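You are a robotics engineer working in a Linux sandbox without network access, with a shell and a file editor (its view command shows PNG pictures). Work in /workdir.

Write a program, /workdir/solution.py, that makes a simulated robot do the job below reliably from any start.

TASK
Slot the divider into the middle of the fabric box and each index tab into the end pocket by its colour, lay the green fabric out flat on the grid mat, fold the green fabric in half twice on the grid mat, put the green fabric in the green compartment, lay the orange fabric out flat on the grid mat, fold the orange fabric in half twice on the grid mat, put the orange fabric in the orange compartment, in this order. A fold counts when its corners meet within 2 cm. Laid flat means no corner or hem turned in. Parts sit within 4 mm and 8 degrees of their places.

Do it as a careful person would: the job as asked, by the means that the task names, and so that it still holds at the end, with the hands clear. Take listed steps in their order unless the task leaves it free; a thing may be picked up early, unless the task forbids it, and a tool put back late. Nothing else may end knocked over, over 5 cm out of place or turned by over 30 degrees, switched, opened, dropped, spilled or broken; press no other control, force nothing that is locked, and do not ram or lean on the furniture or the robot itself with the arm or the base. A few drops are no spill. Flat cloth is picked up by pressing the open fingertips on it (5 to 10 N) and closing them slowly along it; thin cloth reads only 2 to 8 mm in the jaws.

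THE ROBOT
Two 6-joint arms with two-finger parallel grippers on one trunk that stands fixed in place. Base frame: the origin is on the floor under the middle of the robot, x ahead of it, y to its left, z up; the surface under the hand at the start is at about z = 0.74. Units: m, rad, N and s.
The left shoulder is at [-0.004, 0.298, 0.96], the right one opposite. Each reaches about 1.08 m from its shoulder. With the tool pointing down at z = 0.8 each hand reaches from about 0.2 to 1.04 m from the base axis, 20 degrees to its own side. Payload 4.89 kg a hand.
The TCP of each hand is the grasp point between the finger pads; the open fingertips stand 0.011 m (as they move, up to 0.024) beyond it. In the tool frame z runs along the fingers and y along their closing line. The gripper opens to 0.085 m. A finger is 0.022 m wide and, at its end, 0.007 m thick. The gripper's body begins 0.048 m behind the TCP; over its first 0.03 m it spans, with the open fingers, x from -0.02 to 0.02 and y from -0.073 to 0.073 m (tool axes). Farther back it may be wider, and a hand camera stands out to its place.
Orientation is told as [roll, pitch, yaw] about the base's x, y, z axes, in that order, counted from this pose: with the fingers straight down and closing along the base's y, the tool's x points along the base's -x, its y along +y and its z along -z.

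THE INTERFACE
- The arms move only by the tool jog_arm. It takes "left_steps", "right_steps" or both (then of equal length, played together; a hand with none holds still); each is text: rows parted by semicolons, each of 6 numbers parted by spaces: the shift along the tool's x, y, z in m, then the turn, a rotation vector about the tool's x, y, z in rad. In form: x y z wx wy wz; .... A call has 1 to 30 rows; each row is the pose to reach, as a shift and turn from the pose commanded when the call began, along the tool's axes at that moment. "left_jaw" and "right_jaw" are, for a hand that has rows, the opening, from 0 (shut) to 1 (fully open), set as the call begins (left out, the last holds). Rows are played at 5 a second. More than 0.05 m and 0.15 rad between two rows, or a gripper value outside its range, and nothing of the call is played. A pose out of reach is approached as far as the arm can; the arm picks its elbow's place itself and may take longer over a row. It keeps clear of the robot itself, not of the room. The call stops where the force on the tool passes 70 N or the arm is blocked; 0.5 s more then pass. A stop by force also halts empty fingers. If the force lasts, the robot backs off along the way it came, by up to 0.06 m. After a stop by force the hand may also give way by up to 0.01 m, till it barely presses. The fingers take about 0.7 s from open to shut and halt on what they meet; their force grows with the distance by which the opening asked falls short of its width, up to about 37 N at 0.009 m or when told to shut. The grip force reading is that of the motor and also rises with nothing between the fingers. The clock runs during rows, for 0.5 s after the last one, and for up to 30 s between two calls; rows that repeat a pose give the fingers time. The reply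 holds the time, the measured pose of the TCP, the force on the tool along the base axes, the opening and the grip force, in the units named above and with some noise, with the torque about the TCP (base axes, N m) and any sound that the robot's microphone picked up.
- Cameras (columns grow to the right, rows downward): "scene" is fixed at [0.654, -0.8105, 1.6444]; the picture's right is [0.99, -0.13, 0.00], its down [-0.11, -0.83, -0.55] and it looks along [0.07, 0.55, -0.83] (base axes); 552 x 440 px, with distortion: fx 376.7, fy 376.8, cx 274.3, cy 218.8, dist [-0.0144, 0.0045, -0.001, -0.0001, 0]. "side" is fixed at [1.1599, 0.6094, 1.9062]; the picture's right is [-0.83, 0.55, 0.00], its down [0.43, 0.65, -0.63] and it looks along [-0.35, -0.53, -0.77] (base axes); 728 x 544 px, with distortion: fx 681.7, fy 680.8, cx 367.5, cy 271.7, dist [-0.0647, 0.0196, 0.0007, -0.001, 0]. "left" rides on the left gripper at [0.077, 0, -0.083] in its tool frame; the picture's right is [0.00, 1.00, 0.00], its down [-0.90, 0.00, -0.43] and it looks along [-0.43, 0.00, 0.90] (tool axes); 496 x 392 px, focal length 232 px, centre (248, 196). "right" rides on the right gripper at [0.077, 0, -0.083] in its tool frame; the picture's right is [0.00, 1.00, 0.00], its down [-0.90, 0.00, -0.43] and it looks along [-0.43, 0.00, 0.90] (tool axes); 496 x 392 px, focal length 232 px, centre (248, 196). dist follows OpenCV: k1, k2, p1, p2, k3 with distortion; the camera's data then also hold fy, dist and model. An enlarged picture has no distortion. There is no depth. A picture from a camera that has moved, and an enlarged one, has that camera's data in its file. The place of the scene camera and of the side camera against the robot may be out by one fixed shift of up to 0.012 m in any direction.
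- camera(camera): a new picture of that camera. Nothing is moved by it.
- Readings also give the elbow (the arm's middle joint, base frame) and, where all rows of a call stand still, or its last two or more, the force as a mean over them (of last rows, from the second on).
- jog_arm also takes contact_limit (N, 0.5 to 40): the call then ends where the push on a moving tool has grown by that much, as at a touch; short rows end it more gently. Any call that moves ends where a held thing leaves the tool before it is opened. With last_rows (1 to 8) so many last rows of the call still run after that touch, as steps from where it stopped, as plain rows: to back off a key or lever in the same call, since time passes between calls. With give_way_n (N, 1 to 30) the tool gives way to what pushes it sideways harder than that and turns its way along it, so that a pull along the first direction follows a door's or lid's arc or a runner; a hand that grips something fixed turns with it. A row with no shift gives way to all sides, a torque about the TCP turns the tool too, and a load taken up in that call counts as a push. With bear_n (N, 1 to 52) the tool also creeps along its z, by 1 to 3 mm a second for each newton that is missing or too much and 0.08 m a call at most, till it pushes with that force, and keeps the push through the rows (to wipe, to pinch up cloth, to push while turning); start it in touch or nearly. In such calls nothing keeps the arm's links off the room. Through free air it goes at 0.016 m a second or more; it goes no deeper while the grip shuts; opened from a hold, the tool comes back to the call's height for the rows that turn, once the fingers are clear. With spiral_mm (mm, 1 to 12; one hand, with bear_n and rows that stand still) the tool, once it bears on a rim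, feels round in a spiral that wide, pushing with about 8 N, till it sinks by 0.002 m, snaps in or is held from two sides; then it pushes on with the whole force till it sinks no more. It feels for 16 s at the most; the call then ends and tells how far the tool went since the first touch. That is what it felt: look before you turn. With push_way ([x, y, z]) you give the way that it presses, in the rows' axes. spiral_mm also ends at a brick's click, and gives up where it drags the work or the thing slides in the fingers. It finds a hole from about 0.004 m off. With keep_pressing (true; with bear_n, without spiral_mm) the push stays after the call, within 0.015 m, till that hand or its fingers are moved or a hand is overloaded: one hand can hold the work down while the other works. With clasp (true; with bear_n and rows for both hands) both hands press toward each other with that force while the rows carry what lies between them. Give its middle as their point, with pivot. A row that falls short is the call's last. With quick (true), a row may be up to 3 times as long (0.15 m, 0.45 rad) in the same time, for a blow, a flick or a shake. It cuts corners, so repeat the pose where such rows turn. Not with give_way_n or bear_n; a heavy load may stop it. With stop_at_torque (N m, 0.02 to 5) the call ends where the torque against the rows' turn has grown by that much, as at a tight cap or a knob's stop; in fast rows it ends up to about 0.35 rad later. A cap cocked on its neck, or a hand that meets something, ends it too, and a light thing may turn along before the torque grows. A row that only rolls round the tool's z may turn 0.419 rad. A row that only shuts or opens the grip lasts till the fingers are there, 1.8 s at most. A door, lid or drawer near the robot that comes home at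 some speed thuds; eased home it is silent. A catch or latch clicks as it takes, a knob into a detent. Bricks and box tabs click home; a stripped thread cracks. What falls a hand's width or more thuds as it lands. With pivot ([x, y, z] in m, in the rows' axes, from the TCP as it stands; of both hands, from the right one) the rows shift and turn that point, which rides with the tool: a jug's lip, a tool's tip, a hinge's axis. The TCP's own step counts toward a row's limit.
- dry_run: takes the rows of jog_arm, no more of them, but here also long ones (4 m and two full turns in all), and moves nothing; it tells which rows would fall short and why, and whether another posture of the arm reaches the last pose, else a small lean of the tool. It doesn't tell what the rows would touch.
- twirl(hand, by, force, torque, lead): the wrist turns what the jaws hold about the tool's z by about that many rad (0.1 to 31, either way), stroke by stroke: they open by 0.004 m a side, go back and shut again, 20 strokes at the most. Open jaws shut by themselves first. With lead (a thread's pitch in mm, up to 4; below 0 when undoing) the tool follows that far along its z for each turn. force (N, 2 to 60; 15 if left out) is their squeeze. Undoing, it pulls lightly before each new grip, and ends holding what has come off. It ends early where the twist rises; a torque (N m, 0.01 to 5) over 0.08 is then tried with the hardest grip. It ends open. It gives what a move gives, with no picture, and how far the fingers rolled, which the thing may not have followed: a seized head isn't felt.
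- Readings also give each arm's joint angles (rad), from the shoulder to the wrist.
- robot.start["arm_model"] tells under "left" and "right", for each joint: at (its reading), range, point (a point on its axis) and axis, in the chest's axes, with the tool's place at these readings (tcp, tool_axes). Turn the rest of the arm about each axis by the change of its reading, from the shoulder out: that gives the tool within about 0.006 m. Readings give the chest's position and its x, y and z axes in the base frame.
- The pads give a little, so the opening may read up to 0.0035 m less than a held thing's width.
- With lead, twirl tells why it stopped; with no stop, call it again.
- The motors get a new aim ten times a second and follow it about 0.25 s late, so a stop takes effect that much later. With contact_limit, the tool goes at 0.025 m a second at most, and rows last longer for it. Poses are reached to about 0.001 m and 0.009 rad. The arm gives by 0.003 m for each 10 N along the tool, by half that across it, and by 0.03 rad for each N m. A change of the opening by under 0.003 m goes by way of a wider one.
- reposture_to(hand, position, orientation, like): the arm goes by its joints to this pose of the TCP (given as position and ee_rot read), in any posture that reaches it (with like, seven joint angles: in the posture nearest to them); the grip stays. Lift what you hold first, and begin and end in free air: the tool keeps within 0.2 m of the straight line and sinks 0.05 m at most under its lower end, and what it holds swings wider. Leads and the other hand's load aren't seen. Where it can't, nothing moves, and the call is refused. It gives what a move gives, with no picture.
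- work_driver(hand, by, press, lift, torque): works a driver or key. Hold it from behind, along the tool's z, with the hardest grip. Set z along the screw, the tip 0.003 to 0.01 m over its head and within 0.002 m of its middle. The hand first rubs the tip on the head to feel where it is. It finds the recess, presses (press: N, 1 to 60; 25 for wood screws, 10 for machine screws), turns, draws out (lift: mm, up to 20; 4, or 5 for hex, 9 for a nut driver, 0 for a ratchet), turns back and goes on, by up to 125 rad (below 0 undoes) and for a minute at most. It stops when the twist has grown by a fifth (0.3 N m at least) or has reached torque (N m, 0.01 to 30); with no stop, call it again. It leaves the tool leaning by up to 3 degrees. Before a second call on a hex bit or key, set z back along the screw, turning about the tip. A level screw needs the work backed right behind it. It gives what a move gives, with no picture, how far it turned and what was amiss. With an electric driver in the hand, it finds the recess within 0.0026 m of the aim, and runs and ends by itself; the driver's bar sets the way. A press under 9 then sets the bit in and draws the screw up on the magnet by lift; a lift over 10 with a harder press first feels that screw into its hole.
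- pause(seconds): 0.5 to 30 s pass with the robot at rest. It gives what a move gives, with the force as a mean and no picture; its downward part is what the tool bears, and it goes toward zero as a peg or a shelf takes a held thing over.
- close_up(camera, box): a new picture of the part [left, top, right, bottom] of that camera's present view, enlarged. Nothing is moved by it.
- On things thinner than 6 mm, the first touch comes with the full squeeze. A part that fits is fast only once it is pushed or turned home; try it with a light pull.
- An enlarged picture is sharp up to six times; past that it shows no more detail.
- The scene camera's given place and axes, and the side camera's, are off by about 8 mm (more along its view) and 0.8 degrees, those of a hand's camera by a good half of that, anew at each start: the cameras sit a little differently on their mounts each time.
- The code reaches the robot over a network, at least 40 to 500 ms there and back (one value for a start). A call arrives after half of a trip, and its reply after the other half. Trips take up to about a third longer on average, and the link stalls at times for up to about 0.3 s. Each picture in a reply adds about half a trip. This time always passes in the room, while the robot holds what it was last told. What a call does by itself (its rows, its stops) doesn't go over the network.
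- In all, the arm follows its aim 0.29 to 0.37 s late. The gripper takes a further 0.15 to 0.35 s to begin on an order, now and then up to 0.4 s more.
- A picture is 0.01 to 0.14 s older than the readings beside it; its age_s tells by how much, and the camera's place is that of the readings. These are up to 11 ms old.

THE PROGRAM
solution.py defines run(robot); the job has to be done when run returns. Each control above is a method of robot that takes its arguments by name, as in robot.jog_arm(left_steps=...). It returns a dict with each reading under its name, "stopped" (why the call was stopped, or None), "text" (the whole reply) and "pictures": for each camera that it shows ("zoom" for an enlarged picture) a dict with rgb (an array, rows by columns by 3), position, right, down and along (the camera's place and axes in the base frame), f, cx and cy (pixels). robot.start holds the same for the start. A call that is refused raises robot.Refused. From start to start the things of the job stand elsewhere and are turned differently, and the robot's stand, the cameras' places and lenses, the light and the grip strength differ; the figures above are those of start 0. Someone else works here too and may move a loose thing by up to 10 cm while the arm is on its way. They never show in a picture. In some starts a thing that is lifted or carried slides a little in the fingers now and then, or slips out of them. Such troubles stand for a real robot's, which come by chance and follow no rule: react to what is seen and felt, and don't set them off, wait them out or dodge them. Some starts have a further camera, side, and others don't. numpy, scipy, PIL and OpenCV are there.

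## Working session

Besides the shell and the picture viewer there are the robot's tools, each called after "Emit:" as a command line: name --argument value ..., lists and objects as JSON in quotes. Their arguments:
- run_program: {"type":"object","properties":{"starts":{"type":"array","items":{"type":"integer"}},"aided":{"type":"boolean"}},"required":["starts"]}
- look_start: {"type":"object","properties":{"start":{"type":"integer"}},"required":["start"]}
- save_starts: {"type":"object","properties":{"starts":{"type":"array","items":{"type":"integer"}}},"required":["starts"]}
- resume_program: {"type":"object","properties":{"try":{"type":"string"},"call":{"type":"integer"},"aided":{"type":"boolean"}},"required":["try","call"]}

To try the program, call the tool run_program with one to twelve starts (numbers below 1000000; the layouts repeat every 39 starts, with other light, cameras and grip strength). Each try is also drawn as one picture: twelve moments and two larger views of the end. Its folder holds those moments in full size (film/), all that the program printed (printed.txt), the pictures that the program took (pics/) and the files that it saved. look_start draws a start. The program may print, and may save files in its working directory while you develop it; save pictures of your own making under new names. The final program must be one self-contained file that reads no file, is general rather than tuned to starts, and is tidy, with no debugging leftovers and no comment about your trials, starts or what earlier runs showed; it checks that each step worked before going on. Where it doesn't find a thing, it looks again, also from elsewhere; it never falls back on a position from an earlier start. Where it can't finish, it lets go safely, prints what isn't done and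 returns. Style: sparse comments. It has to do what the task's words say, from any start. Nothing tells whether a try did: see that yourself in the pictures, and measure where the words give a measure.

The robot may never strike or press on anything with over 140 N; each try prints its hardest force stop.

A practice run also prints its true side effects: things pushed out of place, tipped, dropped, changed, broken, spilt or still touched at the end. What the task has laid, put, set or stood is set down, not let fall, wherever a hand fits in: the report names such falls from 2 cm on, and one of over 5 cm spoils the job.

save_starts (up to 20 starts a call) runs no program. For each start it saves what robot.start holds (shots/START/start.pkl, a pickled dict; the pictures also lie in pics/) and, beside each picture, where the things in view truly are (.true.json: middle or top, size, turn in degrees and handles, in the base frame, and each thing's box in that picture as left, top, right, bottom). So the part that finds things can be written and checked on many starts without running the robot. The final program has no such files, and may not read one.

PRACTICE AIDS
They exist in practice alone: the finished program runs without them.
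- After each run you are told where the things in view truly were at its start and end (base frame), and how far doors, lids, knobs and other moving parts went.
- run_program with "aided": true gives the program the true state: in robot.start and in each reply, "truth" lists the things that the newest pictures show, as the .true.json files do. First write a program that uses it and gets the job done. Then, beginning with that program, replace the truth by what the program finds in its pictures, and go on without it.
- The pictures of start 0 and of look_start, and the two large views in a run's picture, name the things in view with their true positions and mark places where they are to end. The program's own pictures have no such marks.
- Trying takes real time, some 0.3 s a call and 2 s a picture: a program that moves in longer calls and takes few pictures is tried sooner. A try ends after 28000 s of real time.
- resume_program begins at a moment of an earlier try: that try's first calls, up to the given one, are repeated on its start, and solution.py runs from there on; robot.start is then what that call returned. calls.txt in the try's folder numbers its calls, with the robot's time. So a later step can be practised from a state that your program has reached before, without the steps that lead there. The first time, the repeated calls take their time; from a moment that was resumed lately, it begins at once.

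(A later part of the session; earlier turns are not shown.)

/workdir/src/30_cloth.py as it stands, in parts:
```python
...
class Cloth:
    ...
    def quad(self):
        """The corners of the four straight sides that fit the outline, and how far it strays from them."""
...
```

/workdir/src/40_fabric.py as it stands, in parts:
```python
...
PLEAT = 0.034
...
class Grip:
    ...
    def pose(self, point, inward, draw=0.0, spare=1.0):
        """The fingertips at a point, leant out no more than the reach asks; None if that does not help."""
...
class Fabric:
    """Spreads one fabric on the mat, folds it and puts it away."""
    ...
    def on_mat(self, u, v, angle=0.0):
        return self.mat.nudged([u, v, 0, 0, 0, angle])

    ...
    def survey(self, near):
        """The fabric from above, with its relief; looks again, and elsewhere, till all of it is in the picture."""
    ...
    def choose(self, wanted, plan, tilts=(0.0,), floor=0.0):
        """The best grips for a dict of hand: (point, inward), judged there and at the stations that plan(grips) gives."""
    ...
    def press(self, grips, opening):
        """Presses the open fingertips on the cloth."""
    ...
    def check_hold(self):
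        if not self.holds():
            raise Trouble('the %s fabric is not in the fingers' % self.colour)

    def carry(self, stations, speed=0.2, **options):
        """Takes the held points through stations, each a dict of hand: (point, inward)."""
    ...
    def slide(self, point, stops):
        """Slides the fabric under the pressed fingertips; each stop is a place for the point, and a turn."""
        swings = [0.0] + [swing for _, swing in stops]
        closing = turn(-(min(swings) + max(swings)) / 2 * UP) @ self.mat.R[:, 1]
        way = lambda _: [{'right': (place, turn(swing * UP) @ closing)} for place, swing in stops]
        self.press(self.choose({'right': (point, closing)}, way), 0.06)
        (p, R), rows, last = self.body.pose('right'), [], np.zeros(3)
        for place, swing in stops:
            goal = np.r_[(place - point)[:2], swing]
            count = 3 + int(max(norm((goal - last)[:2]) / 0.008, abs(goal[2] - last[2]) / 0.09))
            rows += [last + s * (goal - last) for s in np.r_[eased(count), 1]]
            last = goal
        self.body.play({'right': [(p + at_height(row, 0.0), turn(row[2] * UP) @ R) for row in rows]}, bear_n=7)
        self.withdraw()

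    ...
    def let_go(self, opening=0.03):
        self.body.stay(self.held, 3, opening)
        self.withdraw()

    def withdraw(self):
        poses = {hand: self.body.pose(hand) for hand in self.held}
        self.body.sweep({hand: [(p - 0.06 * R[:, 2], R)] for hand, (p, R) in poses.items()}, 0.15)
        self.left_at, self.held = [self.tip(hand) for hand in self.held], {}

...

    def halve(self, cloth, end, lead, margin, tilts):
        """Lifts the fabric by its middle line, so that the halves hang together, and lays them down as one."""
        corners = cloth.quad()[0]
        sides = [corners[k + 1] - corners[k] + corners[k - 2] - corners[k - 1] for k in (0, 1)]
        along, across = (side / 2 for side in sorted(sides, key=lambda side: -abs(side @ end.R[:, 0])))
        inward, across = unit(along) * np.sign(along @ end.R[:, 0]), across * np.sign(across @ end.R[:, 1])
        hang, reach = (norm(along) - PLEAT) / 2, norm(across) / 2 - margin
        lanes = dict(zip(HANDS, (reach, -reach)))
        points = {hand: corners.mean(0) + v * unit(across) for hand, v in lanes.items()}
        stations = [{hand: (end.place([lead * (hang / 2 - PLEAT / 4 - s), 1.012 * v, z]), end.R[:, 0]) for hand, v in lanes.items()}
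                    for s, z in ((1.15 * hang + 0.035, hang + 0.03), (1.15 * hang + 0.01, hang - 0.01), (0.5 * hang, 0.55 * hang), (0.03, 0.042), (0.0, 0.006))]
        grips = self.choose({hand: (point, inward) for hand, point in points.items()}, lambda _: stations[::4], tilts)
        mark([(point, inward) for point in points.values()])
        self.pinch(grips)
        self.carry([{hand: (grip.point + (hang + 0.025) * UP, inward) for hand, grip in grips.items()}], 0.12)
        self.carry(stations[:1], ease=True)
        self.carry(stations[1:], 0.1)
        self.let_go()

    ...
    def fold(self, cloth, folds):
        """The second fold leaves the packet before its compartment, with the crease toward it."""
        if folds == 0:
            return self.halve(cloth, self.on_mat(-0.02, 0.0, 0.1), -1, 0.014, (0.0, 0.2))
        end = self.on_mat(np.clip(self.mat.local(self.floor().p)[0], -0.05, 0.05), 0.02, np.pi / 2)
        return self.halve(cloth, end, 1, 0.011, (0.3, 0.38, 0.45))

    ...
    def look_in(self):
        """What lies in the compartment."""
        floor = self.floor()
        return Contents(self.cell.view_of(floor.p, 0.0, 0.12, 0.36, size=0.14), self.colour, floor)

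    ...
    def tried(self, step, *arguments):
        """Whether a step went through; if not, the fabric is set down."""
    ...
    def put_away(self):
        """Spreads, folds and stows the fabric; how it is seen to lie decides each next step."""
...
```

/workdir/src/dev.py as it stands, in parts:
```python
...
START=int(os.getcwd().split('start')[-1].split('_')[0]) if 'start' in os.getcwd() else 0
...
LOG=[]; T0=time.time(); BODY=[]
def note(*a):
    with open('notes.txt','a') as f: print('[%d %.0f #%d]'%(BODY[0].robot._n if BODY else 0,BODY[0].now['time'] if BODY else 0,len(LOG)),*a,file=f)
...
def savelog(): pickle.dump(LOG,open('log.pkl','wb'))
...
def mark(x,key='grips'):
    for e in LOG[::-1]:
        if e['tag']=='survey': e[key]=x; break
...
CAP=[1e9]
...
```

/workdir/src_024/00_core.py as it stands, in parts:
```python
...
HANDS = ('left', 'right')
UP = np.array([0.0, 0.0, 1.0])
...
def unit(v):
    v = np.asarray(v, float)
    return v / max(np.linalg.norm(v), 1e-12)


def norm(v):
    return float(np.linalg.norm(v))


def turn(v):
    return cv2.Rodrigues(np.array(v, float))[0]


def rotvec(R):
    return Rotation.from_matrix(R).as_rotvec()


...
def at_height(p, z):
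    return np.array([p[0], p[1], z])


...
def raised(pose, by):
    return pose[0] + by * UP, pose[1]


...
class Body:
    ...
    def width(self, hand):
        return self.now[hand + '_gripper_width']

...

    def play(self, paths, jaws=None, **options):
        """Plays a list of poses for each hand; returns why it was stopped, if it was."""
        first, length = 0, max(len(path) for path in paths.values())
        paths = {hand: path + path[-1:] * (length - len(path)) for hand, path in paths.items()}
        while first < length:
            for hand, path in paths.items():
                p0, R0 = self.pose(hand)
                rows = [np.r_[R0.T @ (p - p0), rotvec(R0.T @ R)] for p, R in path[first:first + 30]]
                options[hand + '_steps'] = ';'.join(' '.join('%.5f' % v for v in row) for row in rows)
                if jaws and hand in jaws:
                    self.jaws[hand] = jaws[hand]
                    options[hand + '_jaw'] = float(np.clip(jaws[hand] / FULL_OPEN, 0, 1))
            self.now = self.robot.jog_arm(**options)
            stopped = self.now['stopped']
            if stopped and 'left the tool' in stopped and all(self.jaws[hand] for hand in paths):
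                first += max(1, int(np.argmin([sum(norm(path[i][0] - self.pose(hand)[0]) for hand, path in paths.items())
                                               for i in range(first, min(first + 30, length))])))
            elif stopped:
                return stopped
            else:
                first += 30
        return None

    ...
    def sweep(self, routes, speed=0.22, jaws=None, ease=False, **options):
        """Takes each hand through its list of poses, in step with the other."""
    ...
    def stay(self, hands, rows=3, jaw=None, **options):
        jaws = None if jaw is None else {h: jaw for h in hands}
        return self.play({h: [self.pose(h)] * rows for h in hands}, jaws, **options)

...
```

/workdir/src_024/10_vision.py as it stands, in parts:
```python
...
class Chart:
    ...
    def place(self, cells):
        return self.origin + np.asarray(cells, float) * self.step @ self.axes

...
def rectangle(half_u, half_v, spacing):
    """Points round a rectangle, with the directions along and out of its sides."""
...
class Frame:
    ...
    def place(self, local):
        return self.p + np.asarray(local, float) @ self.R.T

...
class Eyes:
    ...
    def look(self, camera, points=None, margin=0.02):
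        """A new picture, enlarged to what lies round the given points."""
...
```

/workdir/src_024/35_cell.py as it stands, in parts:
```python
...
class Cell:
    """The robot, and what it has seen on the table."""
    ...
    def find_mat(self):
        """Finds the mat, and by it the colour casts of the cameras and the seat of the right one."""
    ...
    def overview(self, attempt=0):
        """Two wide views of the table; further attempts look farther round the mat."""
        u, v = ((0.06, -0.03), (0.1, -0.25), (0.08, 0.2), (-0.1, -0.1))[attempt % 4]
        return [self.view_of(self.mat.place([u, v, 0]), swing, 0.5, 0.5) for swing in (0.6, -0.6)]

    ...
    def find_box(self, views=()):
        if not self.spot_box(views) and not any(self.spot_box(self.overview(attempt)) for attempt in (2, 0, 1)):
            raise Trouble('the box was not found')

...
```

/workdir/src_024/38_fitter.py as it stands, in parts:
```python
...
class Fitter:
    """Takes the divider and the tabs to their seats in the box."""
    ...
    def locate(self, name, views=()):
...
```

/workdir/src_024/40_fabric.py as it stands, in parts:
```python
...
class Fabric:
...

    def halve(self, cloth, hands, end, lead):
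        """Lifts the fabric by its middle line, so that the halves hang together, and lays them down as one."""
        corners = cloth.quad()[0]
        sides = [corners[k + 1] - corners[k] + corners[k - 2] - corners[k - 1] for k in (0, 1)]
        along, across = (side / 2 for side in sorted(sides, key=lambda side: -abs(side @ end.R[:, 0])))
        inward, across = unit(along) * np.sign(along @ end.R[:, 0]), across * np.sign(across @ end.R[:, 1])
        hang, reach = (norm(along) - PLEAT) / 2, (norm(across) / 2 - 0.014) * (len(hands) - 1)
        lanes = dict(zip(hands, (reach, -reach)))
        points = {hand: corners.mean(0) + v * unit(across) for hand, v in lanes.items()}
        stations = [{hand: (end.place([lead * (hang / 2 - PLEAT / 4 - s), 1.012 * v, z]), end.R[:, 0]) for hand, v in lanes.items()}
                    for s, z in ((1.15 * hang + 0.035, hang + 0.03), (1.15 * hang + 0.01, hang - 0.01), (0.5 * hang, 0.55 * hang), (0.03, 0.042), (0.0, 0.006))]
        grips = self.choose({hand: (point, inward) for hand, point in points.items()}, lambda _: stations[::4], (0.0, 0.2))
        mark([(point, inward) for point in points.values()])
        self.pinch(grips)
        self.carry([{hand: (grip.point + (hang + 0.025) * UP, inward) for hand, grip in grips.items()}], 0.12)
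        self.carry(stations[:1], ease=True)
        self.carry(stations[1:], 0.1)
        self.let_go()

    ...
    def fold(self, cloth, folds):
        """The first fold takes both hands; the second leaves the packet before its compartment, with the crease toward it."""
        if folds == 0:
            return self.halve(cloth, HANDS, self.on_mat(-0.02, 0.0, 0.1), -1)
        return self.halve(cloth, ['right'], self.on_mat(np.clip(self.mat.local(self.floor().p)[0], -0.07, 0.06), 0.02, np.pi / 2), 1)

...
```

```bash
cd /workdir && cp body.py body_full25.py && python3 - <<'E'
import re
s=open('src/00_core.py').read()
old=s[s.index("                p0, R0 = self.pose(hand)\n                rows = "):s.index("                if jaws and hand in jaws:")]
s=s.replace(old,"                options[hand + '_steps'] = self.rows(hand, path[first:first + 30])\n")
s=s.replace('''    def play(self, paths, jaws=None, **options):''','''    def rows(self, hand, path):
        """Poses as the text of a jog, with no step longer than a row may be."""
        p0, R0 = p, R = self.pose(hand)
        rows = []
        for q, Q in path:
            shift, swing = q - p, rotvec(R.T @ Q)
            p, R = p + shift / max(norm(shift) / 0.049, 1), R @ turn(swing / max(norm(swing) / 0.148, 1))
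            rows.append(' '.join('%.5f' % v for v in np.r_[R0.T @ (p - p0), rotvec(R0.T @ R)]))
        return ';'.join(rows)

    def play(self, paths, jaws=None, **options):''')
open('src/00_core.py','w').write(s)
s=open('src/40_fabric.py').read()
s=s.replace("abs(goal[2] - last[2]) / 0.09))","abs(goal[2] - last[2]) / 0.08))")
s=s.replace("def halve(self, cloth, end, lead, margin, tilts):","def halve(self, cloth, hands, end, lead):")
s=s.replace("""(norm(along) - PLEAT) / 2, norm(across) / 2 - margin
        lanes = dict(zip(HANDS, (reach, -reach)))""","""(norm(along) - PLEAT) / 2, (norm(across) / 2 - 0.014) * (len(hands) - 1)
        lanes = dict(zip(hands, (reach, -reach)))""")
s=s.replace("lambda _: stations[::4], tilts)","lambda _: stations[::4], (0.0, 0.2))")
s=s.replace("return self.halve(cloth, self.on_mat(-0.02, 0.0, 0.1), -1, 0.014, (0.0, 0.2))","return self.halve(cloth, HANDS, self.on_mat(-0.02, 0.0, 0.1), -1)")
s=s.replace("return self.halve(cloth, end, 1, 0.011, (0.3, 0.38, 0.45))","return self.halve(cloth, ['right'], end, 1)")
open('src/40_fabric.py','w').write(s)
E
cat > body.py <<'E'
RNG=np.random.default_rng(START)
COMBOS=list(itertools.product((7,14,25),(0.034,0.05),(0,1)))
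ORDER=list(RNG.permutation(12))*20
STRIPS=[0]
def watch(self,tag,info):
    self.eyes.look('left',self.mat.place(rectangle(0.1,0.15,0.05)[0]+[-0.02,0,0.02]),0.02,tag=tag); LOG[-1]['info']=info
def squeeze(self,grips,force,opening,slow,info):
    body=self.body
    self.press(grips,opening)
    if force!=7: body.stay(grips,4,bear_n=force)
    watch(self,'before',info)
    if slow:
        for o in np.arange(opening-0.009,0.005,-0.009): body.stay(grips,2,o,bear_n=force)
    body.stay(grips,5,0.0,bear_n=force)
    watch(self,'after',info); LOG[-1]['width']=body.width('right')
    note('TRIAL',info['kind'],force,opening,slow,'%.1f'%(1000*body.width('right')),body.force('right').round(1))
def ends(self,cloth):
    corners=cloth.quad()[0]; sides=(corners+np.roll(corners,1,0))/2
    return (f(sides,key=lambda p:p@self.mat.R[:,1]) for f in (max,min))
def trials(self,cloth):
    A,B=ends(self,cloth); way=unit(B-A); side=np.cross(UP,way)
    for end,sg,lane in ((A,1,.03),(B,-1,.03),(A,1,-.03),(B,-1,-.03)):
        force,opening,slow=COMBOS[ORDER.pop(0)]
        point=end+sg*way*.055+lane*side
        grips=self.choose({'right':(point,way)},lambda _:[])
        if not grips: continue
        squeeze(self,grips,force,opening,slow,dict(kind='end',force=force,opening=opening,slow=slow,point=point,out=-sg*way,colour=self.colour))
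        for o in np.linspace(0,opening+.002,3)[1:]: self.body.stay(grips,3,o,bear_n=force)
        self.withdraw()
def turn_over(self,cloth):
    body=self.body; A,B=ends(self,cloth); way=unit(B-A); d=.022; r=norm(B-A)/2-d; M=at_height((A+B)/2,self.mat.p[2])
    mark([(A+way*(d-.017),way)])
    grips=self.choose({'right':(A+way*(d-.017),way)},lambda _:[{'right':(M+r*way,way)}])
    self.press(grips,PLEAT)
    info=dict(kind='turn'); watch(self,'turn0',info)
    for o in (.022,.011,0.):
        step=body.jaws['right']-o; p,R=body.pose('right')
        body.play({'right':[(p+s*way*step/2,R) for s in (.1,.45,.8,1.)]},{'right':o},bear_n=7)
    note('TURN %.1f'%(1000*body.width('right'))); watch(self,'turn1',info)
    st=lambda a,k=1:{'right':(M-way*r*np.cos(a)+UP*r*.85*np.sin(a),way)}
    self.carry([st(a) for a in np.radians([20,45,70,90])],.08); watch(self,'turn2',info)
    self.carry([st(a) for a in np.radians([110,135])]+[{'right':(M+way*(r+.004)+.03*UP,way)}],.08); watch(self,'turn3',info)
    self.carry([{'right':(M+way*(r-.002)+.007*UP,way)}],.06); watch(self,'turn4',info)
    self.let_go()
_pinch=Fabric.pinch
def pinch(self,grips):
    if not getattr(self,'special',None) or not grips: return _pinch(self,grips)
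    (force,opening,slow),self.special=self.special,None
    info=dict(kind='middle',force=force,opening=opening,slow=slow,point=grips['right'].point,out=grips['right'].inward,colour=self.colour)
    squeeze(self,grips,force,opening,slow,info)
    self.body.sweep({'right':[raised(self.body.pose('right'),.04+force*.0003)]},.1); watch(self,'lifted',info); self.eyes.look('right',tag='own')
    self.check_hold()
Fabric.pinch=pinch
_fold=Fabric.fold
def fold(self,cloth,folds):
    if folds==0: return _fold(self,cloth,folds)
    STRIPS[0]+=1
    if (STRIPS[0]+START)%3==0: return turn_over(self,cloth)
    trials(self,cloth); cloth=self.survey(cloth.middle); mark(1,'folds')
    self.special=[(14,.034,0),(25,.034,0),(14,.034,1),(25,.034,1)][RNG.integers(4)]
    return _fold(self,cloth,folds)
Fabric.fold=fold
def chain(robot):
    CAP[0]=720
    cell=Cell(robot); cell.find_mat(); f=Fitter(cell)
    views=cell.overview(); cell.find_box(views); f.locate('brown',views)
    for colour in ('green','orange'): Fabric(cell,colour).put_away()
    note('ALL DONE')
    for colour in ('green','orange')*3:
        if cell.body.now['time']>CAP[0]-120: break
        fab=Fabric(cell,colour); fab.tried(fab.fetch_back,fab.look_in().middle); cell.find_heap=lambda c:cell.mat.p
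        fab.put_away()
def run(robot):
    try: chain(robot)
    except TimeUp: note('TIME UP')
    except Exception: note(traceback.format_exc())
    savelog()
E
sh mk.sh; cat tools/fakerun.py; sed -n '/^class Eyes/,$p' src/10_vision.py; grep -n "def rectangle" -A10 src/10_vision.py
```

```text
import sys,os; sys.path.insert(0,'/workdir/tools')
from fake import *
os.makedirs('/tmp/fk',exist_ok=True); os.chdir('/tmp/fk')
for n in map(int,sys.argv[1:]):
    if os.path.exists('notes.txt'): os.remove('notes.txt')
    G={}; exec(compile(open('/workdir/solution.py').read(),'sol','exec'),G); G['START']=n
    f=Fake(n); f.green=n%2==0; f._n=7
    f.scenes=[(-.06,-.26,1,.05,.05,1) if f.green else (.1,-.33,-1.3,.05,.05,1),(-.03,-.02,.78 if n%4<2 else 2.36,.122,.122,0),(0,0,.5+n,.122,.122,.2),(.05,.0,.15,.122,.122,1),(0,0,.15,.122,.122,1),(-.02,.0,.1,.061,.122,1),(-.07 if f.green else .06,.02,0,.061,.061,1)]
    cell=G['Cell'](f); F=G['Frame']; cell.mat=F.flat([.725,-.226,.74],np.radians(-9)); cell.box=F.flat([.805,.055,.74],np.radians(-9)); cell.brink=.19
    for k in G['SEATS']: cell.parts[k]=cell.box.holding(F.flat(G['SEATS'][k],np.pi/2))
    cell.racks={'brown':F.flat([.97,-.267,.746],np.radians(-123))}
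    cell.find_box=lambda v=():None
    fab=G['Fabric'](cell,'green' if f.green else 'orange')
    sh=fab.centre
    def shift(c):
        sh(c); f.k+=f.k==3
    fab.centre=shift
    ir=fab.iron
    def iron(c):
        k=f.k; ir(c); f.k=k
    fab.iron=iron
    cnt=[0]
    class C:
        def __init__(s,v,c,fl): s.middle=fl.p; s.sides=np.zeros(2); s.fill=1.; cnt[0]+=1
        def is_neat(s): return True
    R=G['Contents']; G['Contents']=lambda *a:(R(*a),C(*a))[1]
    try:
        fab.put_away(); fab.fetch_back(fab.floor().p)
    except Exception:
        import traceback; traceback.print_exc()
    print(os.popen("grep -v -E 'closed|pull' notes.txt | cut -c1-200 | head -50").read())
class Eyes:
    """Takes pictures and corrects them for colour cast and for the hand cameras' seats."""

    def __init__(self, body):
        self.body = body
        self.first = {name: View(picture) for name, picture in body.now['pictures'].items()}
        self.fixed = [name for name in self.first if name not in HANDS]
        self.white = {}
        self.seats = {hand: np.zeros(6) for hand in HANDS}
        self.mounts = {hand: Frame(*body.pose(hand)).relative(self.first[hand]) for hand in HANDS}

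    def look(self, camera, points=None, margin=0.02):
        """A new picture, enlarged to what lies round the given points."""
        view, box = copy.copy(self.first[camera]), None
        if camera in HANDS:
            view.move_to(Frame(*self.body.pose(camera)).holding(self.mounts[camera]).nudged(self.seats[camera]))
        if points is not None:
            pixels, pad = view.project(points), margin * view.scale(np.mean(points, axis=0))
            low, high = pixels.min(0) - pad, pixels.max(0) + pad
            size = np.minimum(np.maximum(high - low, view.size / 6), view.size)
            corner = np.clip((low + high - size) / 2, 0, view.size - size)
            box = [int(v) for v in np.r_[corner, corner + size]] if (size < 0.9 * view.size).all() else None
        robot = self.body.robot
        reply = robot.camera(camera=camera) if box is None else robot.close_up(camera=camera, box=box)
        view = View(next(iter(reply['pictures'].values())), self.white.get(camera))
        if camera in HANDS:
            view.move_to(Frame(view.p, view.R).nudged(self.seats[camera]))
        return view

    def aimed(self, hand, target, direction, distance, closing):
        """The tool's pose at which its camera sees a target from a distance, clear of the fingers."""
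        R = tool_frame(direction, closing) @ turn([0.0, 0.2, 0.0])
        return target - unit(direction) * distance - R @ self.mounts[hand].p, R
149:def rectangle(half_u, half_v, spacing):
150-    """Points round a rectangle, with the directions along and out of its sides."""
151-    points, tangents, normals = [], [], []
152-    for out, reach, span in (([1, 0, 0], half_u, half_v), ([0, 1, 0], half_v, half_u)):
153-        for out in (np.array(out, float), -np.array(out, float)):
154-            along = np.cross(UP, out)
155-            for s in np.arange(-span + spacing, span - spacing / 2, spacing):
156-                points.append(out * reach + along * s)
157-                tangents.append(along)
158-                normals.append(out)
159-    return np.array(points), np.array(tangents), np.array(normals)
```

```bash
cd /workdir && sed -i "s/G\['START'\]=n/G['START']=n/" tools/fakerun.py && timeout 500 python3 tools/fakerun.py 0 2 2>&1 | cut -c1-160 | grep -v -E "pair|taut|cloth 0" | head -60
```

```text
[17 9 #5] hang [-0.05 -0.29] 1.02 True
[63 95 #11] scrape [-0.05 -0.16] 36 22 -1.28 0.098
[75 118 #14] flaw [-0.03 -0.1 ] 37 0
[85 134 #14] flaw [0.08 0.08] 13 0
[95 149 #14] flaw [ 0.15 -0.05] 9 0
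[125 202 #20] shift [ 0.05 -0.  ] 0.15
[152 241 #26] FOLD1 green None [ 4. -2.  1.  2.] True
[162 254 #28] TRIAL end 25 0.034 1 2.0 [-0.3 -0.6 -0.4]
[171 264 #30] TRIAL end 7 0.05 0 2.0 [-0.3 -0.6 -0.4]
[186 282 #32] TRIAL end 14 0.05 1 2.0 [-0.3 -0.6 -0.4]
[196 294 #34] TRIAL end 14 0.034 0 2.0 [-0.3 -0.6 -0.4]
[212 311 #39] TRIAL middle 25 0.034 0 2.0 [-0.3 -0.6 -0.4]
[226 325 #44] FOLD2 green None [ 3. -2.  1.  3.] True
[238 346 #46] STOWED green None None [0. 0.] 1.00 True

  ROOM 104 0.014
  ROOM 105 0.014
  ROOM 106 0.014
  ROOM 107 0.014
  ROOM 108 0.014
[17 9 #5] hang [-0.03 -0.25] 1.03 True
[63 92 #11] scrape [0.17 0.02] 37 22 -3.28 0.098
[76 123 #14] flaw [0.1  0.01] 37 0
[86 140 #14] flaw [0.07 0.09] 9 0
[126 210 #20] shift [ 0.05 -0.  ] 0.15
[153 249 #26] FOLD1 green None [ 4. -1.  1.  2.] True
[160 259 #27] TURN 2.0
[175 273 #34] FOLD2 green None [ 3. -2.  1.  3.] True
[187 294 #36] STOWED green None None [0. 0.] 1.00 True
```

Emit:
run_program --starts '[100,101,102,103,104,105,106,107,108,109,110,111]' --aided true

```text
start 100: the program ran to its end; ended at 787 s after 342 calls; force stops 0; side effects: none; picture: runs/026_start100/film.png
truly, at the start (base frame, m): divider middle [0.963, -0.296, 0.779], turned -96.0 degrees; green index tab middle [0.914, -0.341, 0.774], turned -96.0 degrees; orange index tab middle [0.924, -0.242, 0.774], turned -96.0 degrees; green fabric middle [0.62, -0.487, 0.755]; grid mat top [0.725, -0.226, 0.74], turned -99.0 degrees; green compartment top [0.719, 0.069, 0.746], turned -99.0 degrees; orange fabric middle [0.807, -0.548, 0.756]; orange compartment top [0.891, 0.042, 0.746], turned -99.0 degrees; fabric box middle [0.805, 0.055, 0.765], turned -99.0 degrees; doll bodice middle [0.655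, 0.319, 0.758], turned -119.0 degrees; hat bobble middle [0.576, 0.332, 0.749], turned -99.0 degrees; doll hat middle [0.743, 0.3, 0.748], turned -99.0 degrees
truly, at the end (base frame, m): divider middle [0.963, -0.296, 0.779], turned -96.0 degrees; green index tab middle [0.914, -0.341, 0.774], turned -96.0 degrees; orange index tab middle [0.924, -0.242, 0.774], turned -96.0 degrees; green fabric middle [0.707, 0.071, 0.752]; grid mat top [0.725, -0.226, 0.74], turned -99.0 degrees; green compartment top [0.719, 0.069, 0.746], turned -99.0 degrees; orange fabric middle [0.807, -0.548, 0.756]; orange compartment top [0.891, 0.042, 0.746], turned -99.0 degrees; hat bobble middle [0.576, 0.332, 0.749], turned -99.0 degrees; doll bodice middle [0.655, 0.319, 0.758], turned -119.0 degrees; doll hat middle [0.743, 0.3, 0.748], turned -99.0 degrees; fabric box middle [0.805, 0.055, 0.765], turned -99.0 degrees; yellow doll t-shirt middle [0.694, -0.856, 0.761]; doll shoe middle [0.596, 0.419, 0.747], turned -129.0 degrees; striped doll stocking middle [0.677, 0.397, 0.758], turned -99.0 degrees

start 101: the program ran to its end; ended at 774 s after 404 calls; force stops 0; side effects: none; picture: runs/026_start101/film.png
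truly, at the start (base frame, m): divider middle [1.003, -0.222, 0.779], turned -98.0 degrees; green index tab middle [0.952, -0.265, 0.774], turned -98.0 degrees; orange index tab middle [0.966, -0.166, 0.774], turned -98.0 degrees; green fabric middle [0.621, -0.487, 0.755]; grid mat top [0.725, -0.226, 0.74], turned -99.0 degrees; green compartment top [0.719, 0.069, 0.746], turned -99.0 degrees; orange fabric middle [0.807, -0.548, 0.756]; orange compartment top [0.891, 0.042, 0.746], turned -99.0 degrees; fabric box middle [0.805, 0.055, 0.765], turned -99.0 degrees; doll bodice middle [0.655, 0.319, 0.758], turned -119.0 degrees; hat bobble middle [0.576, 0.332, 0.749], turned -99.0 degrees
truly, at the end (base frame, m): divider middle [1.003, -0.222, 0.779], turned -98.0 degrees; green index tab middle [0.952, -0.265, 0.774], turned -98.0 degrees; orange index tab middle [0.966, -0.166, 0.774], turned -98.0 degrees; green fabric middle [0.713, -0.206, 0.745]; grid mat top [0.725, -0.226, 0.74], turned -99.0 degrees; green compartment top [0.719, 0.071, 0.746], turned -99.0 degrees; orange fabric middle [0.807, -0.548, 0.756]; orange compartment top [0.891, 0.043, 0.746], turned -99.0 degrees; hat bobble middle [0.576, 0.332, 0.749], turned -99.0 degrees; doll bodice middle [0.655, 0.319, 0.758], turned -119.0 degrees; fabric box middle [0.805, 0.057, 0.765], turned -99.0 degrees; doll hat middle [0.743, 0.3, 0.748], turned -99.0 degrees; doll shoe middle [0.596, 0.419, 0.747], turned -129.0 degrees; striped doll stocking middle [0.677, 0.397, 0.758], turned -99.0 degrees

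start 102: the program ran to its end; ended at 799 s after 454 calls; force stops 0; side effects: none; picture: runs/026_start102/film.png
truly, at the start (base frame, m): divider middle [0.976, -0.211, 0.779], turned -133.0 degrees; green index tab middle [0.91, -0.218, 0.774], turned -133.0 degrees; orange index tab middle [0.977, -0.144, 0.774], turned -133.0 degrees; green fabric middle [0.621, -0.487, 0.755]; grid mat top [0.725, -0.226, 0.74], turned -99.0 degrees; green compartment top [0.719, 0.069, 0.746], turned -99.0 degrees; orange fabric middle [0.807, -0.548, 0.756]; orange compartment top [0.891, 0.042, 0.746], turned -99.0 degrees; fabric box middle [0.805, 0.055, 0.765], turned -99.0 degrees; doll bodice middle [0.655, 0.319, 0.758], turned -119.0 degrees; hat bobble middle [0.576, 0.332, 0.749], turned -99.0 degrees
truly, at the end (base frame, m): divider middle [0.976, -0.211, 0.779], turned -133.0 degrees; green index tab middle [0.91, -0.218, 0.774], turned -133.0 degrees; orange index tab middle [0.977, -0.144, 0.774], turned -133.0 degrees; green fabric middle [0.728, 0.071, 0.751]; grid mat top [0.725, -0.226, 0.74], turned -99.0 degrees; green compartment top [0.719, 0.069, 0.746], turned -99.0 degrees; orange fabric middle [0.888, 0.046, 0.752]; orange compartment top [0.891, 0.042, 0.746], turned -99.0 degrees; fabric box middle [0.805, 0.055, 0.765], turned -99.0 degrees; divider block middle [0.96, -0.196, 0.75], turned -133.0 degrees; hat bobble middle [0.576, 0.332, 0.749], turned -99.0 degrees; doll bodice middle [0.655, 0.319, 0.758], turned -119.0 degrees; doll hat middle [0.743, 0.3, 0.748], turned -99.0 degrees; doll shoe middle [0.596, 0.419, 0.747], turned -129.0 degrees; striped doll stocking middle [0.677, 0.397, 0.758],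 turned -99.0 degrees

start 103: the program ran to its end; ended at 726 s after 365 calls; force stops 0; side effects: none; picture: runs/026_start103/film.png
truly, at the start (base frame, m): divider middle [1.001, -0.23, 0.779], turned -72.0 degrees; green index tab middle [0.975, -0.291, 0.774], turned -72.0 degrees; orange index tab middle [0.943, -0.196, 0.774], turned -72.0 degrees; green fabric middle [0.621, -0.487, 0.755]; grid mat top [0.725, -0.226, 0.74], turned -99.0 degrees; green compartment top [0.719, 0.069, 0.746], turned -99.0 degrees; orange fabric middle [0.807, -0.548, 0.756]; orange compartment top [0.891, 0.042, 0.746], turned -99.0 degrees; fabric box middle [0.805, 0.055, 0.765], turned -99.0 degrees; doll bodice middle [0.655, 0.319, 0.758], turned -119.0 degrees; hat bobble middle [0.576, 0.332, 0.749], turned -99.0 degrees; doll hat middle [0.743, 0.3, 0.748], turned -99.0 degrees
truly, at the end (base frame, m): divider middle [1.001, -0.23, 0.779], turned -72.0 degrees; green index tab middle [0.975, -0.291, 0.774], turned -72.0 degrees; orange index tab middle [0.943, -0.196, 0.774], turned -72.0 degrees; green fabric middle [0.741, -0.203, 0.747]; grid mat top [0.725, -0.226, 0.74], turned -99.0 degrees; green compartment top [0.72, 0.073, 0.746], turned -99.0 degrees; orange fabric middle [0.807, -0.548, 0.756]; orange compartment top [0.891, 0.045, 0.746], turned -99.0 degrees; hat bobble middle [0.576, 0.332, 0.749], turned -99.0 degrees; doll bodice middle [0.655, 0.319, 0.758], turned -119.0 degrees; doll hat middle [0.743, 0.3, 0.748], turned -99.0 degrees; fabric box middle [0.805, 0.059, 0.765], turned -99.0 degrees; doll shoe middle [0.596, 0.419, 0.747], turned -129.0 degrees; striped doll stocking middle [0.677, 0.397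, 0.758], turned -99.0 degrees

start 104: the program ran to its end; ended at 604 s after 333 calls; force stops 0; side effects: none; picture: runs/026_start104/film.png
truly, at the start (base frame, m): divider middle [0.986, -0.192, 0.779], turned -116.0 degrees; green index tab middle [0.925, -0.218, 0.774], turned -116.0 degrees; orange index tab middle [0.969, -0.128, 0.774], turned -116.0 degrees; green fabric middle [0.62, -0.487, 0.755]; grid mat top [0.725, -0.226, 0.74], turned -99.0 degrees; green compartment top [0.719, 0.069, 0.746], turned -99.0 degrees; orange fabric middle [0.807, -0.548, 0.756]; orange compartment top [0.891, 0.042, 0.746], turned -99.0 degrees; fabric box middle [0.805, 0.055, 0.765], turned -99.0 degrees
truly, at the end (base frame, m): divider middle [0.986, -0.192, 0.779], turned -116.0 degrees; green index tab middle [0.925, -0.218, 0.774], turned -116.0 degrees; orange index tab middle [0.969, -0.128, 0.774], turned -116.0 degrees; green fabric middle [0.703, 0.074, 0.752]; grid mat top [0.725, -0.226, 0.74], turned -99.0 degrees; green compartment top [0.719, 0.069, 0.746], turned -99.0 degrees; orange fabric middle [0.885, 0.045, 0.751]; orange compartment top [0.891, 0.042, 0.746], turned -99.0 degrees; fabric box middle [0.805, 0.055, 0.765], turned -99.0 degrees; divider block middle [0.966, -0.182, 0.75], turned -116.0 degrees; hat bobble middle [0.576, 0.332, 0.749], turned -99.0 degrees; doll bodice middle [0.655, 0.319, 0.758], turned -119.0 degrees; doll hat middle [0.743, 0.3, 0.748], turned -99.0 degrees; doll shoe middle [0.596, 0.419, 0.747], turned -129.0 degrees; striped doll stocking middle [0.677, 0.397, 0.758], turned -99.0 degrees

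start 105: the program ran to its end; ended at 943 s after 474 calls; force stops 0; side effects: none; picture: runs/026_start105/film.png
truly, at the start (base frame, m): divider middle [0.978, -0.236, 0.779], turned -96.0 degrees; green index tab middle [0.929, -0.281, 0.774], turned -96.0 degrees; orange index tab middle [0.939, -0.182, 0.774], turned -96.0 degrees; green fabric middle [0.62, -0.487, 0.755]; grid mat top [0.725, -0.226, 0.74], turned -99.0 degrees; green compartment top [0.719, 0.069, 0.746], turned -99.0 degrees; orange fabric middle [0.807, -0.548, 0.756]; orange compartment top [0.891, 0.042, 0.746], turned -99.0 degrees; fabric box middle [0.805, 0.055, 0.765], turned -99.0 degrees; doll bodice middle [0.655, 0.319, 0.758], turned -119.0 degrees; doll hat middle [0.743, 0.3, 0.748], turned -99.0 degrees; hat bobble middle [0.576, 0.332, 0.749], turned -99.0 degrees; striped doll stocking middle [0.677, 0.397, 0.758], turned -99.0 degrees; doll flounce middle [0.761, 0.383, 0.747], turned -99.0 degrees; doll shoe middle [0.596, 0.419, 0.747], turned -129.0 degrees
truly, at the end (base frame, m): divider middle [0.978, -0.236, 0.779], turned -96.0 degrees; green index tab middle [0.929, -0.281, 0.774], turned -96.0 degrees; orange index tab middle [0.94, -0.182, 0.774], turned -96.0 degrees; green fabric middle [0.722, -0.17, 0.745]; grid mat top [0.725, -0.226, 0.74], turned -99.0 degrees; green compartment top [0.719, 0.069, 0.746], turned -99.0 degrees; orange fabric middle [0.807, -0.548, 0.756]; orange compartment top [0.891, 0.042, 0.746], turned -99.0 degrees; hat bobble middle [0.576, 0.332, 0.749], turned -99.0 degrees; doll bodice middle [0.655, 0.319, 0.758], turned -119.0 degrees; doll hat middle [0.743, 0.3, 0.748], turned -99.0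 degrees; fabric box middle [0.805, 0.055, 0.765], turned -99.0 degrees; doll shoe middle [0.596, 0.419, 0.747], turned -129.0 degrees; divider block middle [0.956, -0.234, 0.75], turned -96.0 degrees; striped doll stocking middle [0.677, 0.397, 0.758], turned -99.0 degrees

start 106: the program ran to its end; ended at 727 s after 365 calls; force stops 0; side effects: none; picture: runs/026_start106/film.png
truly, at the start (base frame, m): divider middle [0.981, -0.265, 0.779], turned -83.0 degrees; green index tab middle [0.944, -0.32, 0.774], turned -83.0 degrees; orange index tab middle [0.931, -0.221, 0.774], turned -83.0 degrees; green fabric middle [0.621, -0.487, 0.755]; grid mat top [0.725, -0.226, 0.74], turned -99.0 degrees; green compartment top [0.719, 0.069, 0.746], turned -99.0 degrees; orange fabric middle [0.807, -0.548, 0.756]; orange compartment top [0.891, 0.042, 0.746], turned -99.0 degrees; fabric box middle [0.805, 0.055, 0.765], turned -99.0 degrees; yellow doll t-shirt middle [0.694, -0.855, 0.761]
truly, at the end (base frame, m): divider middle [0.981, -0.265, 0.779], turned -83.0 degrees; green index tab middle [0.944, -0.32, 0.774], turned -83.0 degrees; orange index tab middle [0.93, -0.221, 0.774], turned -83.0 degrees; green fabric middle [0.721, 0.074, 0.753]; grid mat top [0.725, -0.226, 0.74], turned -99.0 degrees; green compartment top [0.72, 0.074, 0.746], turned -100.0 degrees; orange fabric middle [0.692, -0.22, 0.744]; orange compartment top [0.892, 0.044, 0.746], turned -100.0 degrees; hat bobble middle [0.576, 0.332, 0.749], turned -99.0 degrees; doll bodice middle [0.655, 0.319, 0.758], turned -119.0 degrees; doll hat middle [0.743, 0.3, 0.748], turned -99.0 degrees; fabric box middle [0.806, 0.059, 0.765], turned -100.0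 degrees; doll shoe middle [0.596, 0.419, 0.747], turned -129.0 degrees; striped doll stocking middle [0.677, 0.397, 0.758], turned -99.0 degrees; divider block middle [0.959, -0.267, 0.75], turned -83.0 degrees

start 107: the program ran to its end; ended at 735 s after 398 calls; force stops 0; side effects: none; picture: runs/026_start107/film.png
truly, at the start (base frame, m): divider middle [0.947, -0.285, 0.779], turned -114.0 degrees; green index tab middle [0.886, -0.313, 0.774], turned -114.0 degrees; orange index tab middle [0.927, -0.221, 0.774], turned -114.0 degrees; green fabric middle [0.621, -0.487, 0.755]; grid mat top [0.725, -0.226, 0.74], turned -99.0 degrees; green compartment top [0.719, 0.069, 0.746], turned -99.0 degrees; orange fabric middle [0.807, -0.548, 0.756]; orange compartment top [0.891, 0.042, 0.746], turned -99.0 degrees; fabric box middle [0.805, 0.055, 0.765], turned -99.0 degrees; yellow doll t-shirt middle [0.694, -0.855, 0.761]
truly, at the end (base frame, m): divider middle [0.947, -0.285, 0.779], turned -114.0 degrees; green index tab middle [0.885, -0.312, 0.774], turned -114.0 degrees; orange index tab middle [0.927, -0.221, 0.774], turned -114.0 degrees; green fabric middle [0.734, 0.072, 0.752]; grid mat top [0.725, -0.226, 0.74], turned -99.0 degrees; green compartment top [0.719, 0.07, 0.746], turned -99.0 degrees; orange fabric middle [0.798, -0.558, 0.754]; orange compartment top [0.891, 0.042, 0.746], turned -99.0 degrees; hat bobble middle [0.576, 0.332, 0.749], turned -99.0 degrees; doll bodice middle [0.655, 0.319, 0.758], turned -119.0 degrees; fabric box middle [0.805, 0.056, 0.765], turned -99.0 degrees; doll hat middle [0.743, 0.3, 0.748], turned -99.0 degrees; yellow doll t-shirt middle [0.694, -0.855,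 0.761]; doll shoe middle [0.596, 0.419, 0.747], turned -129.0 degrees; striped doll stocking middle [0.677, 0.397, 0.758], turned -99.0 degrees

start 108: the program ran to its end; ended at 883 s after 478 calls; force stops 0; side effects: none; picture: runs/026_start108/film.png
truly, at the start (base frame, m): divider middle [0.947, -0.305, 0.779], turned -93.0 degrees; green index tab middle [0.901, -0.353, 0.774], turned -93.0 degrees; orange index tab middle [0.905, -0.253, 0.774], turned -93.0 degrees; green fabric middle [0.621, -0.487, 0.755]; grid mat top [0.725, -0.226, 0.74], turned -99.0 degrees; green compartment top [0.719, 0.069, 0.746], turned -99.0 degrees; orange fabric middle [0.807, -0.548, 0.756]; orange compartment top [0.891, 0.042, 0.746], turned -99.0 degrees; fabric box middle [0.805, 0.055, 0.765], turned -99.0 degrees
truly, at the end (base frame, m): divider middle [0.947, -0.305, 0.779], turned -93.0 degrees; green index tab middle [0.901, -0.353, 0.774], turned -93.0 degrees; orange index tab middle [0.904, -0.253, 0.774], turned -93.0 degrees; green fabric middle [0.721, 0.067, 0.751]; grid mat top [0.725, -0.226, 0.74], turned -99.0 degrees; green compartment top [0.719, 0.069, 0.746], turned -99.0 degrees; orange fabric middle [0.883, 0.048, 0.751]; orange compartment top [0.891, 0.042, 0.746], turned -99.0 degrees; fabric box middle [0.805, 0.055, 0.765], turned -99.0 degrees; hat bobble middle [0.576, 0.332, 0.749], turned -99.0 degrees; doll bodice middle [0.655, 0.319, 0.758], turned -119.0 degrees; doll hat middle [0.743, 0.3, 0.748], turned -99.0 degrees; divider block middle [0.925, -0.304, 0.75], turned -93.0 degrees; doll shoe middle [0.596, 0.419, 0.747], turned -129.0 degrees; striped doll stocking middle [0.677, 0.397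, 0.758], turned -99.0 degrees

start 109: the program ran to its end; ended at 767 s after 351 calls; force stops 0; side effects: none; picture: runs/026_start109/film.png
truly, at the start (base frame, m): divider middle [1.007, -0.194, 0.779], turned -138.0 degrees; green index tab middle [0.94, -0.195, 0.774], turned -138.0 degrees; orange index tab middle [1.014, -0.127, 0.774], turned -138.0 degrees; green fabric middle [0.62, -0.487, 0.755]; grid mat top [0.725, -0.226, 0.74], turned -99.0 degrees; green compartment top [0.719, 0.069, 0.746], turned -99.0 degrees; orange fabric middle [0.807, -0.548, 0.756]; orange compartment top [0.891, 0.042, 0.746], turned -99.0 degrees; fabric box middle [0.805, 0.055, 0.765], turned -99.0 degrees; doll bodice middle [0.655, 0.319, 0.758], turned -119.0 degrees; hat bobble middle [0.576, 0.332, 0.749], turned -99.0 degrees; doll hat middle [0.743, 0.3, 0.748], turned -99.0 degrees
truly, at the end (base frame, m): divider middle [1.007, -0.194, 0.779], turned -138.0 degrees; green index tab middle [0.94, -0.195, 0.774], turned -138.0 degrees; orange index tab middle [1.014, -0.127, 0.774], turned -138.0 degrees; green fabric middle [0.723, 0.073, 0.75]; grid mat top [0.725, -0.226, 0.74], turned -99.0 degrees; green compartment top [0.719, 0.069, 0.746], turned -99.0 degrees; orange fabric middle [0.721, -0.216, 0.742]; orange compartment top [0.891, 0.042, 0.746], turned -99.0 degrees; hat bobble middle [0.576, 0.332, 0.749], turned -99.0 degrees; doll bodice middle [0.655, 0.319, 0.758], turned -119.0 degrees; doll hat middle [0.743, 0.3, 0.748], turned -99.0 degrees; fabric box middle [0.805, 0.055, 0.765], turned -99.0 degrees; doll shoe middle [0.596, 0.419, 0.747], turned -129.0 degrees; striped doll stocking middle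 [0.677, 0.397, 0.758], turned -99.0 degrees

start 110: the program ran to its end; ended at 816 s after 392 calls; force stops 0; side effects: none; picture: runs/026_start110/film.png
truly, at the start (base frame, m): divider middle [0.953, -0.295, 0.779], turned -118.0 degrees; green index tab middle [0.891, -0.319, 0.774], turned -118.0 degrees; orange index tab middle [0.938, -0.23, 0.774], turned -118.0 degrees; green fabric middle [0.621, -0.487, 0.755]; grid mat top [0.725, -0.226, 0.74], turned -99.0 degrees; green compartment top [0.719, 0.069, 0.746], turned -99.0 degrees; orange fabric middle [0.807, -0.548, 0.756]; orange compartment top [0.891, 0.042, 0.746], turned -99.0 degrees; fabric box middle [0.805, 0.055, 0.765], turned -99.0 degrees; doll bodice middle [0.655, 0.319, 0.758], turned -119.0 degrees; hat bobble middle [0.576, 0.332, 0.749], turned -99.0 degrees
truly, at the end (base frame, m): divider middle [0.953, -0.295, 0.779], turned -118.0 degrees; green index tab middle [0.892, -0.319, 0.774], turned -118.0 degrees; orange index tab middle [0.938, -0.23, 0.774], turned -118.0 degrees; green fabric middle [0.715, 0.077, 0.75]; grid mat top [0.725, -0.226, 0.74], turned -99.0 degrees; green compartment top [0.719, 0.069, 0.746], turned -99.0 degrees; orange fabric middle [0.881, 0.05, 0.752]; orange compartment top [0.891, 0.042, 0.746], turned -99.0 degrees; fabric box middle [0.805, 0.055, 0.765], turned -99.0 degrees; hat bobble middle [0.576, 0.332, 0.749], turned -99.0 degrees; doll bodice middle [0.655, 0.319, 0.758], turned -119.0 degrees; doll hat middle [0.743, 0.3, 0.748], turned -99.0 degrees; divider block middle [0.934, -0.285, 0.75], turned -118.0 degrees; doll shoe middle [0.596, 0.419, 0.747], turned -129.0 degrees; striped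 doll stocking middle [0.677, 0.397, 0.758], turned -99.0 degrees

start 111: the program ran to its end; ended at 929 s after 470 calls; force stops 0; side effects: none; picture: runs/026_start111/film.png
truly, at the start (base frame, m): divider middle [0.966, -0.216, 0.779], turned -91.0 degrees; green index tab middle [0.921, -0.265, 0.774], turned -91.0 degrees; orange index tab middle [0.923, -0.165, 0.774], turned -91.0 degrees; green fabric middle [0.62, -0.487, 0.755]; grid mat top [0.725, -0.226, 0.74], turned -99.0 degrees; green compartment top [0.719, 0.069, 0.746], turned -99.0 degrees; orange fabric middle [0.807, -0.548, 0.756]; orange compartment top [0.891, 0.042, 0.746], turned -99.0 degrees; fabric box middle [0.805, 0.055, 0.765], turned -99.0 degrees; doll bodice middle [0.655, 0.319, 0.758], turned -119.0 degrees; hat bobble middle [0.576, 0.332, 0.749], turned -99.0 degrees
truly, at the end (base frame, m): divider middle [0.966, -0.216, 0.779], turned -91.0 degrees; green index tab middle [0.92, -0.265, 0.774], turned -91.0 degrees; orange index tab middle [0.922, -0.165, 0.774], turned -91.0 degrees; green fabric middle [0.67, -0.205, 0.753]; grid mat top [0.725, -0.226, 0.74], turned -99.0 degrees; green compartment top [0.72, 0.071, 0.746], turned -99.0 degrees; orange fabric middle [0.807, -0.548, 0.756]; orange compartment top [0.892, 0.045, 0.746], turned -99.0 degrees; hat bobble middle [0.576, 0.332, 0.749], turned -99.0 degrees; doll bodice middle [0.655, 0.319, 0.758], turned -119.0 degrees; doll hat middle [0.743, 0.3, 0.748], turned -99.0 degrees; divider block middle [0.944, -0.216, 0.75], turned -91.0 degrees; fabric box middle [0.806, 0.058, 0.765], turned -99.0 degrees; doll shoe middle [0.596, 0.419, 0.747], turned -129.0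 degrees; striped doll stocking middle [0.677, 0.397, 0.758], turned -99.0 degrees
```

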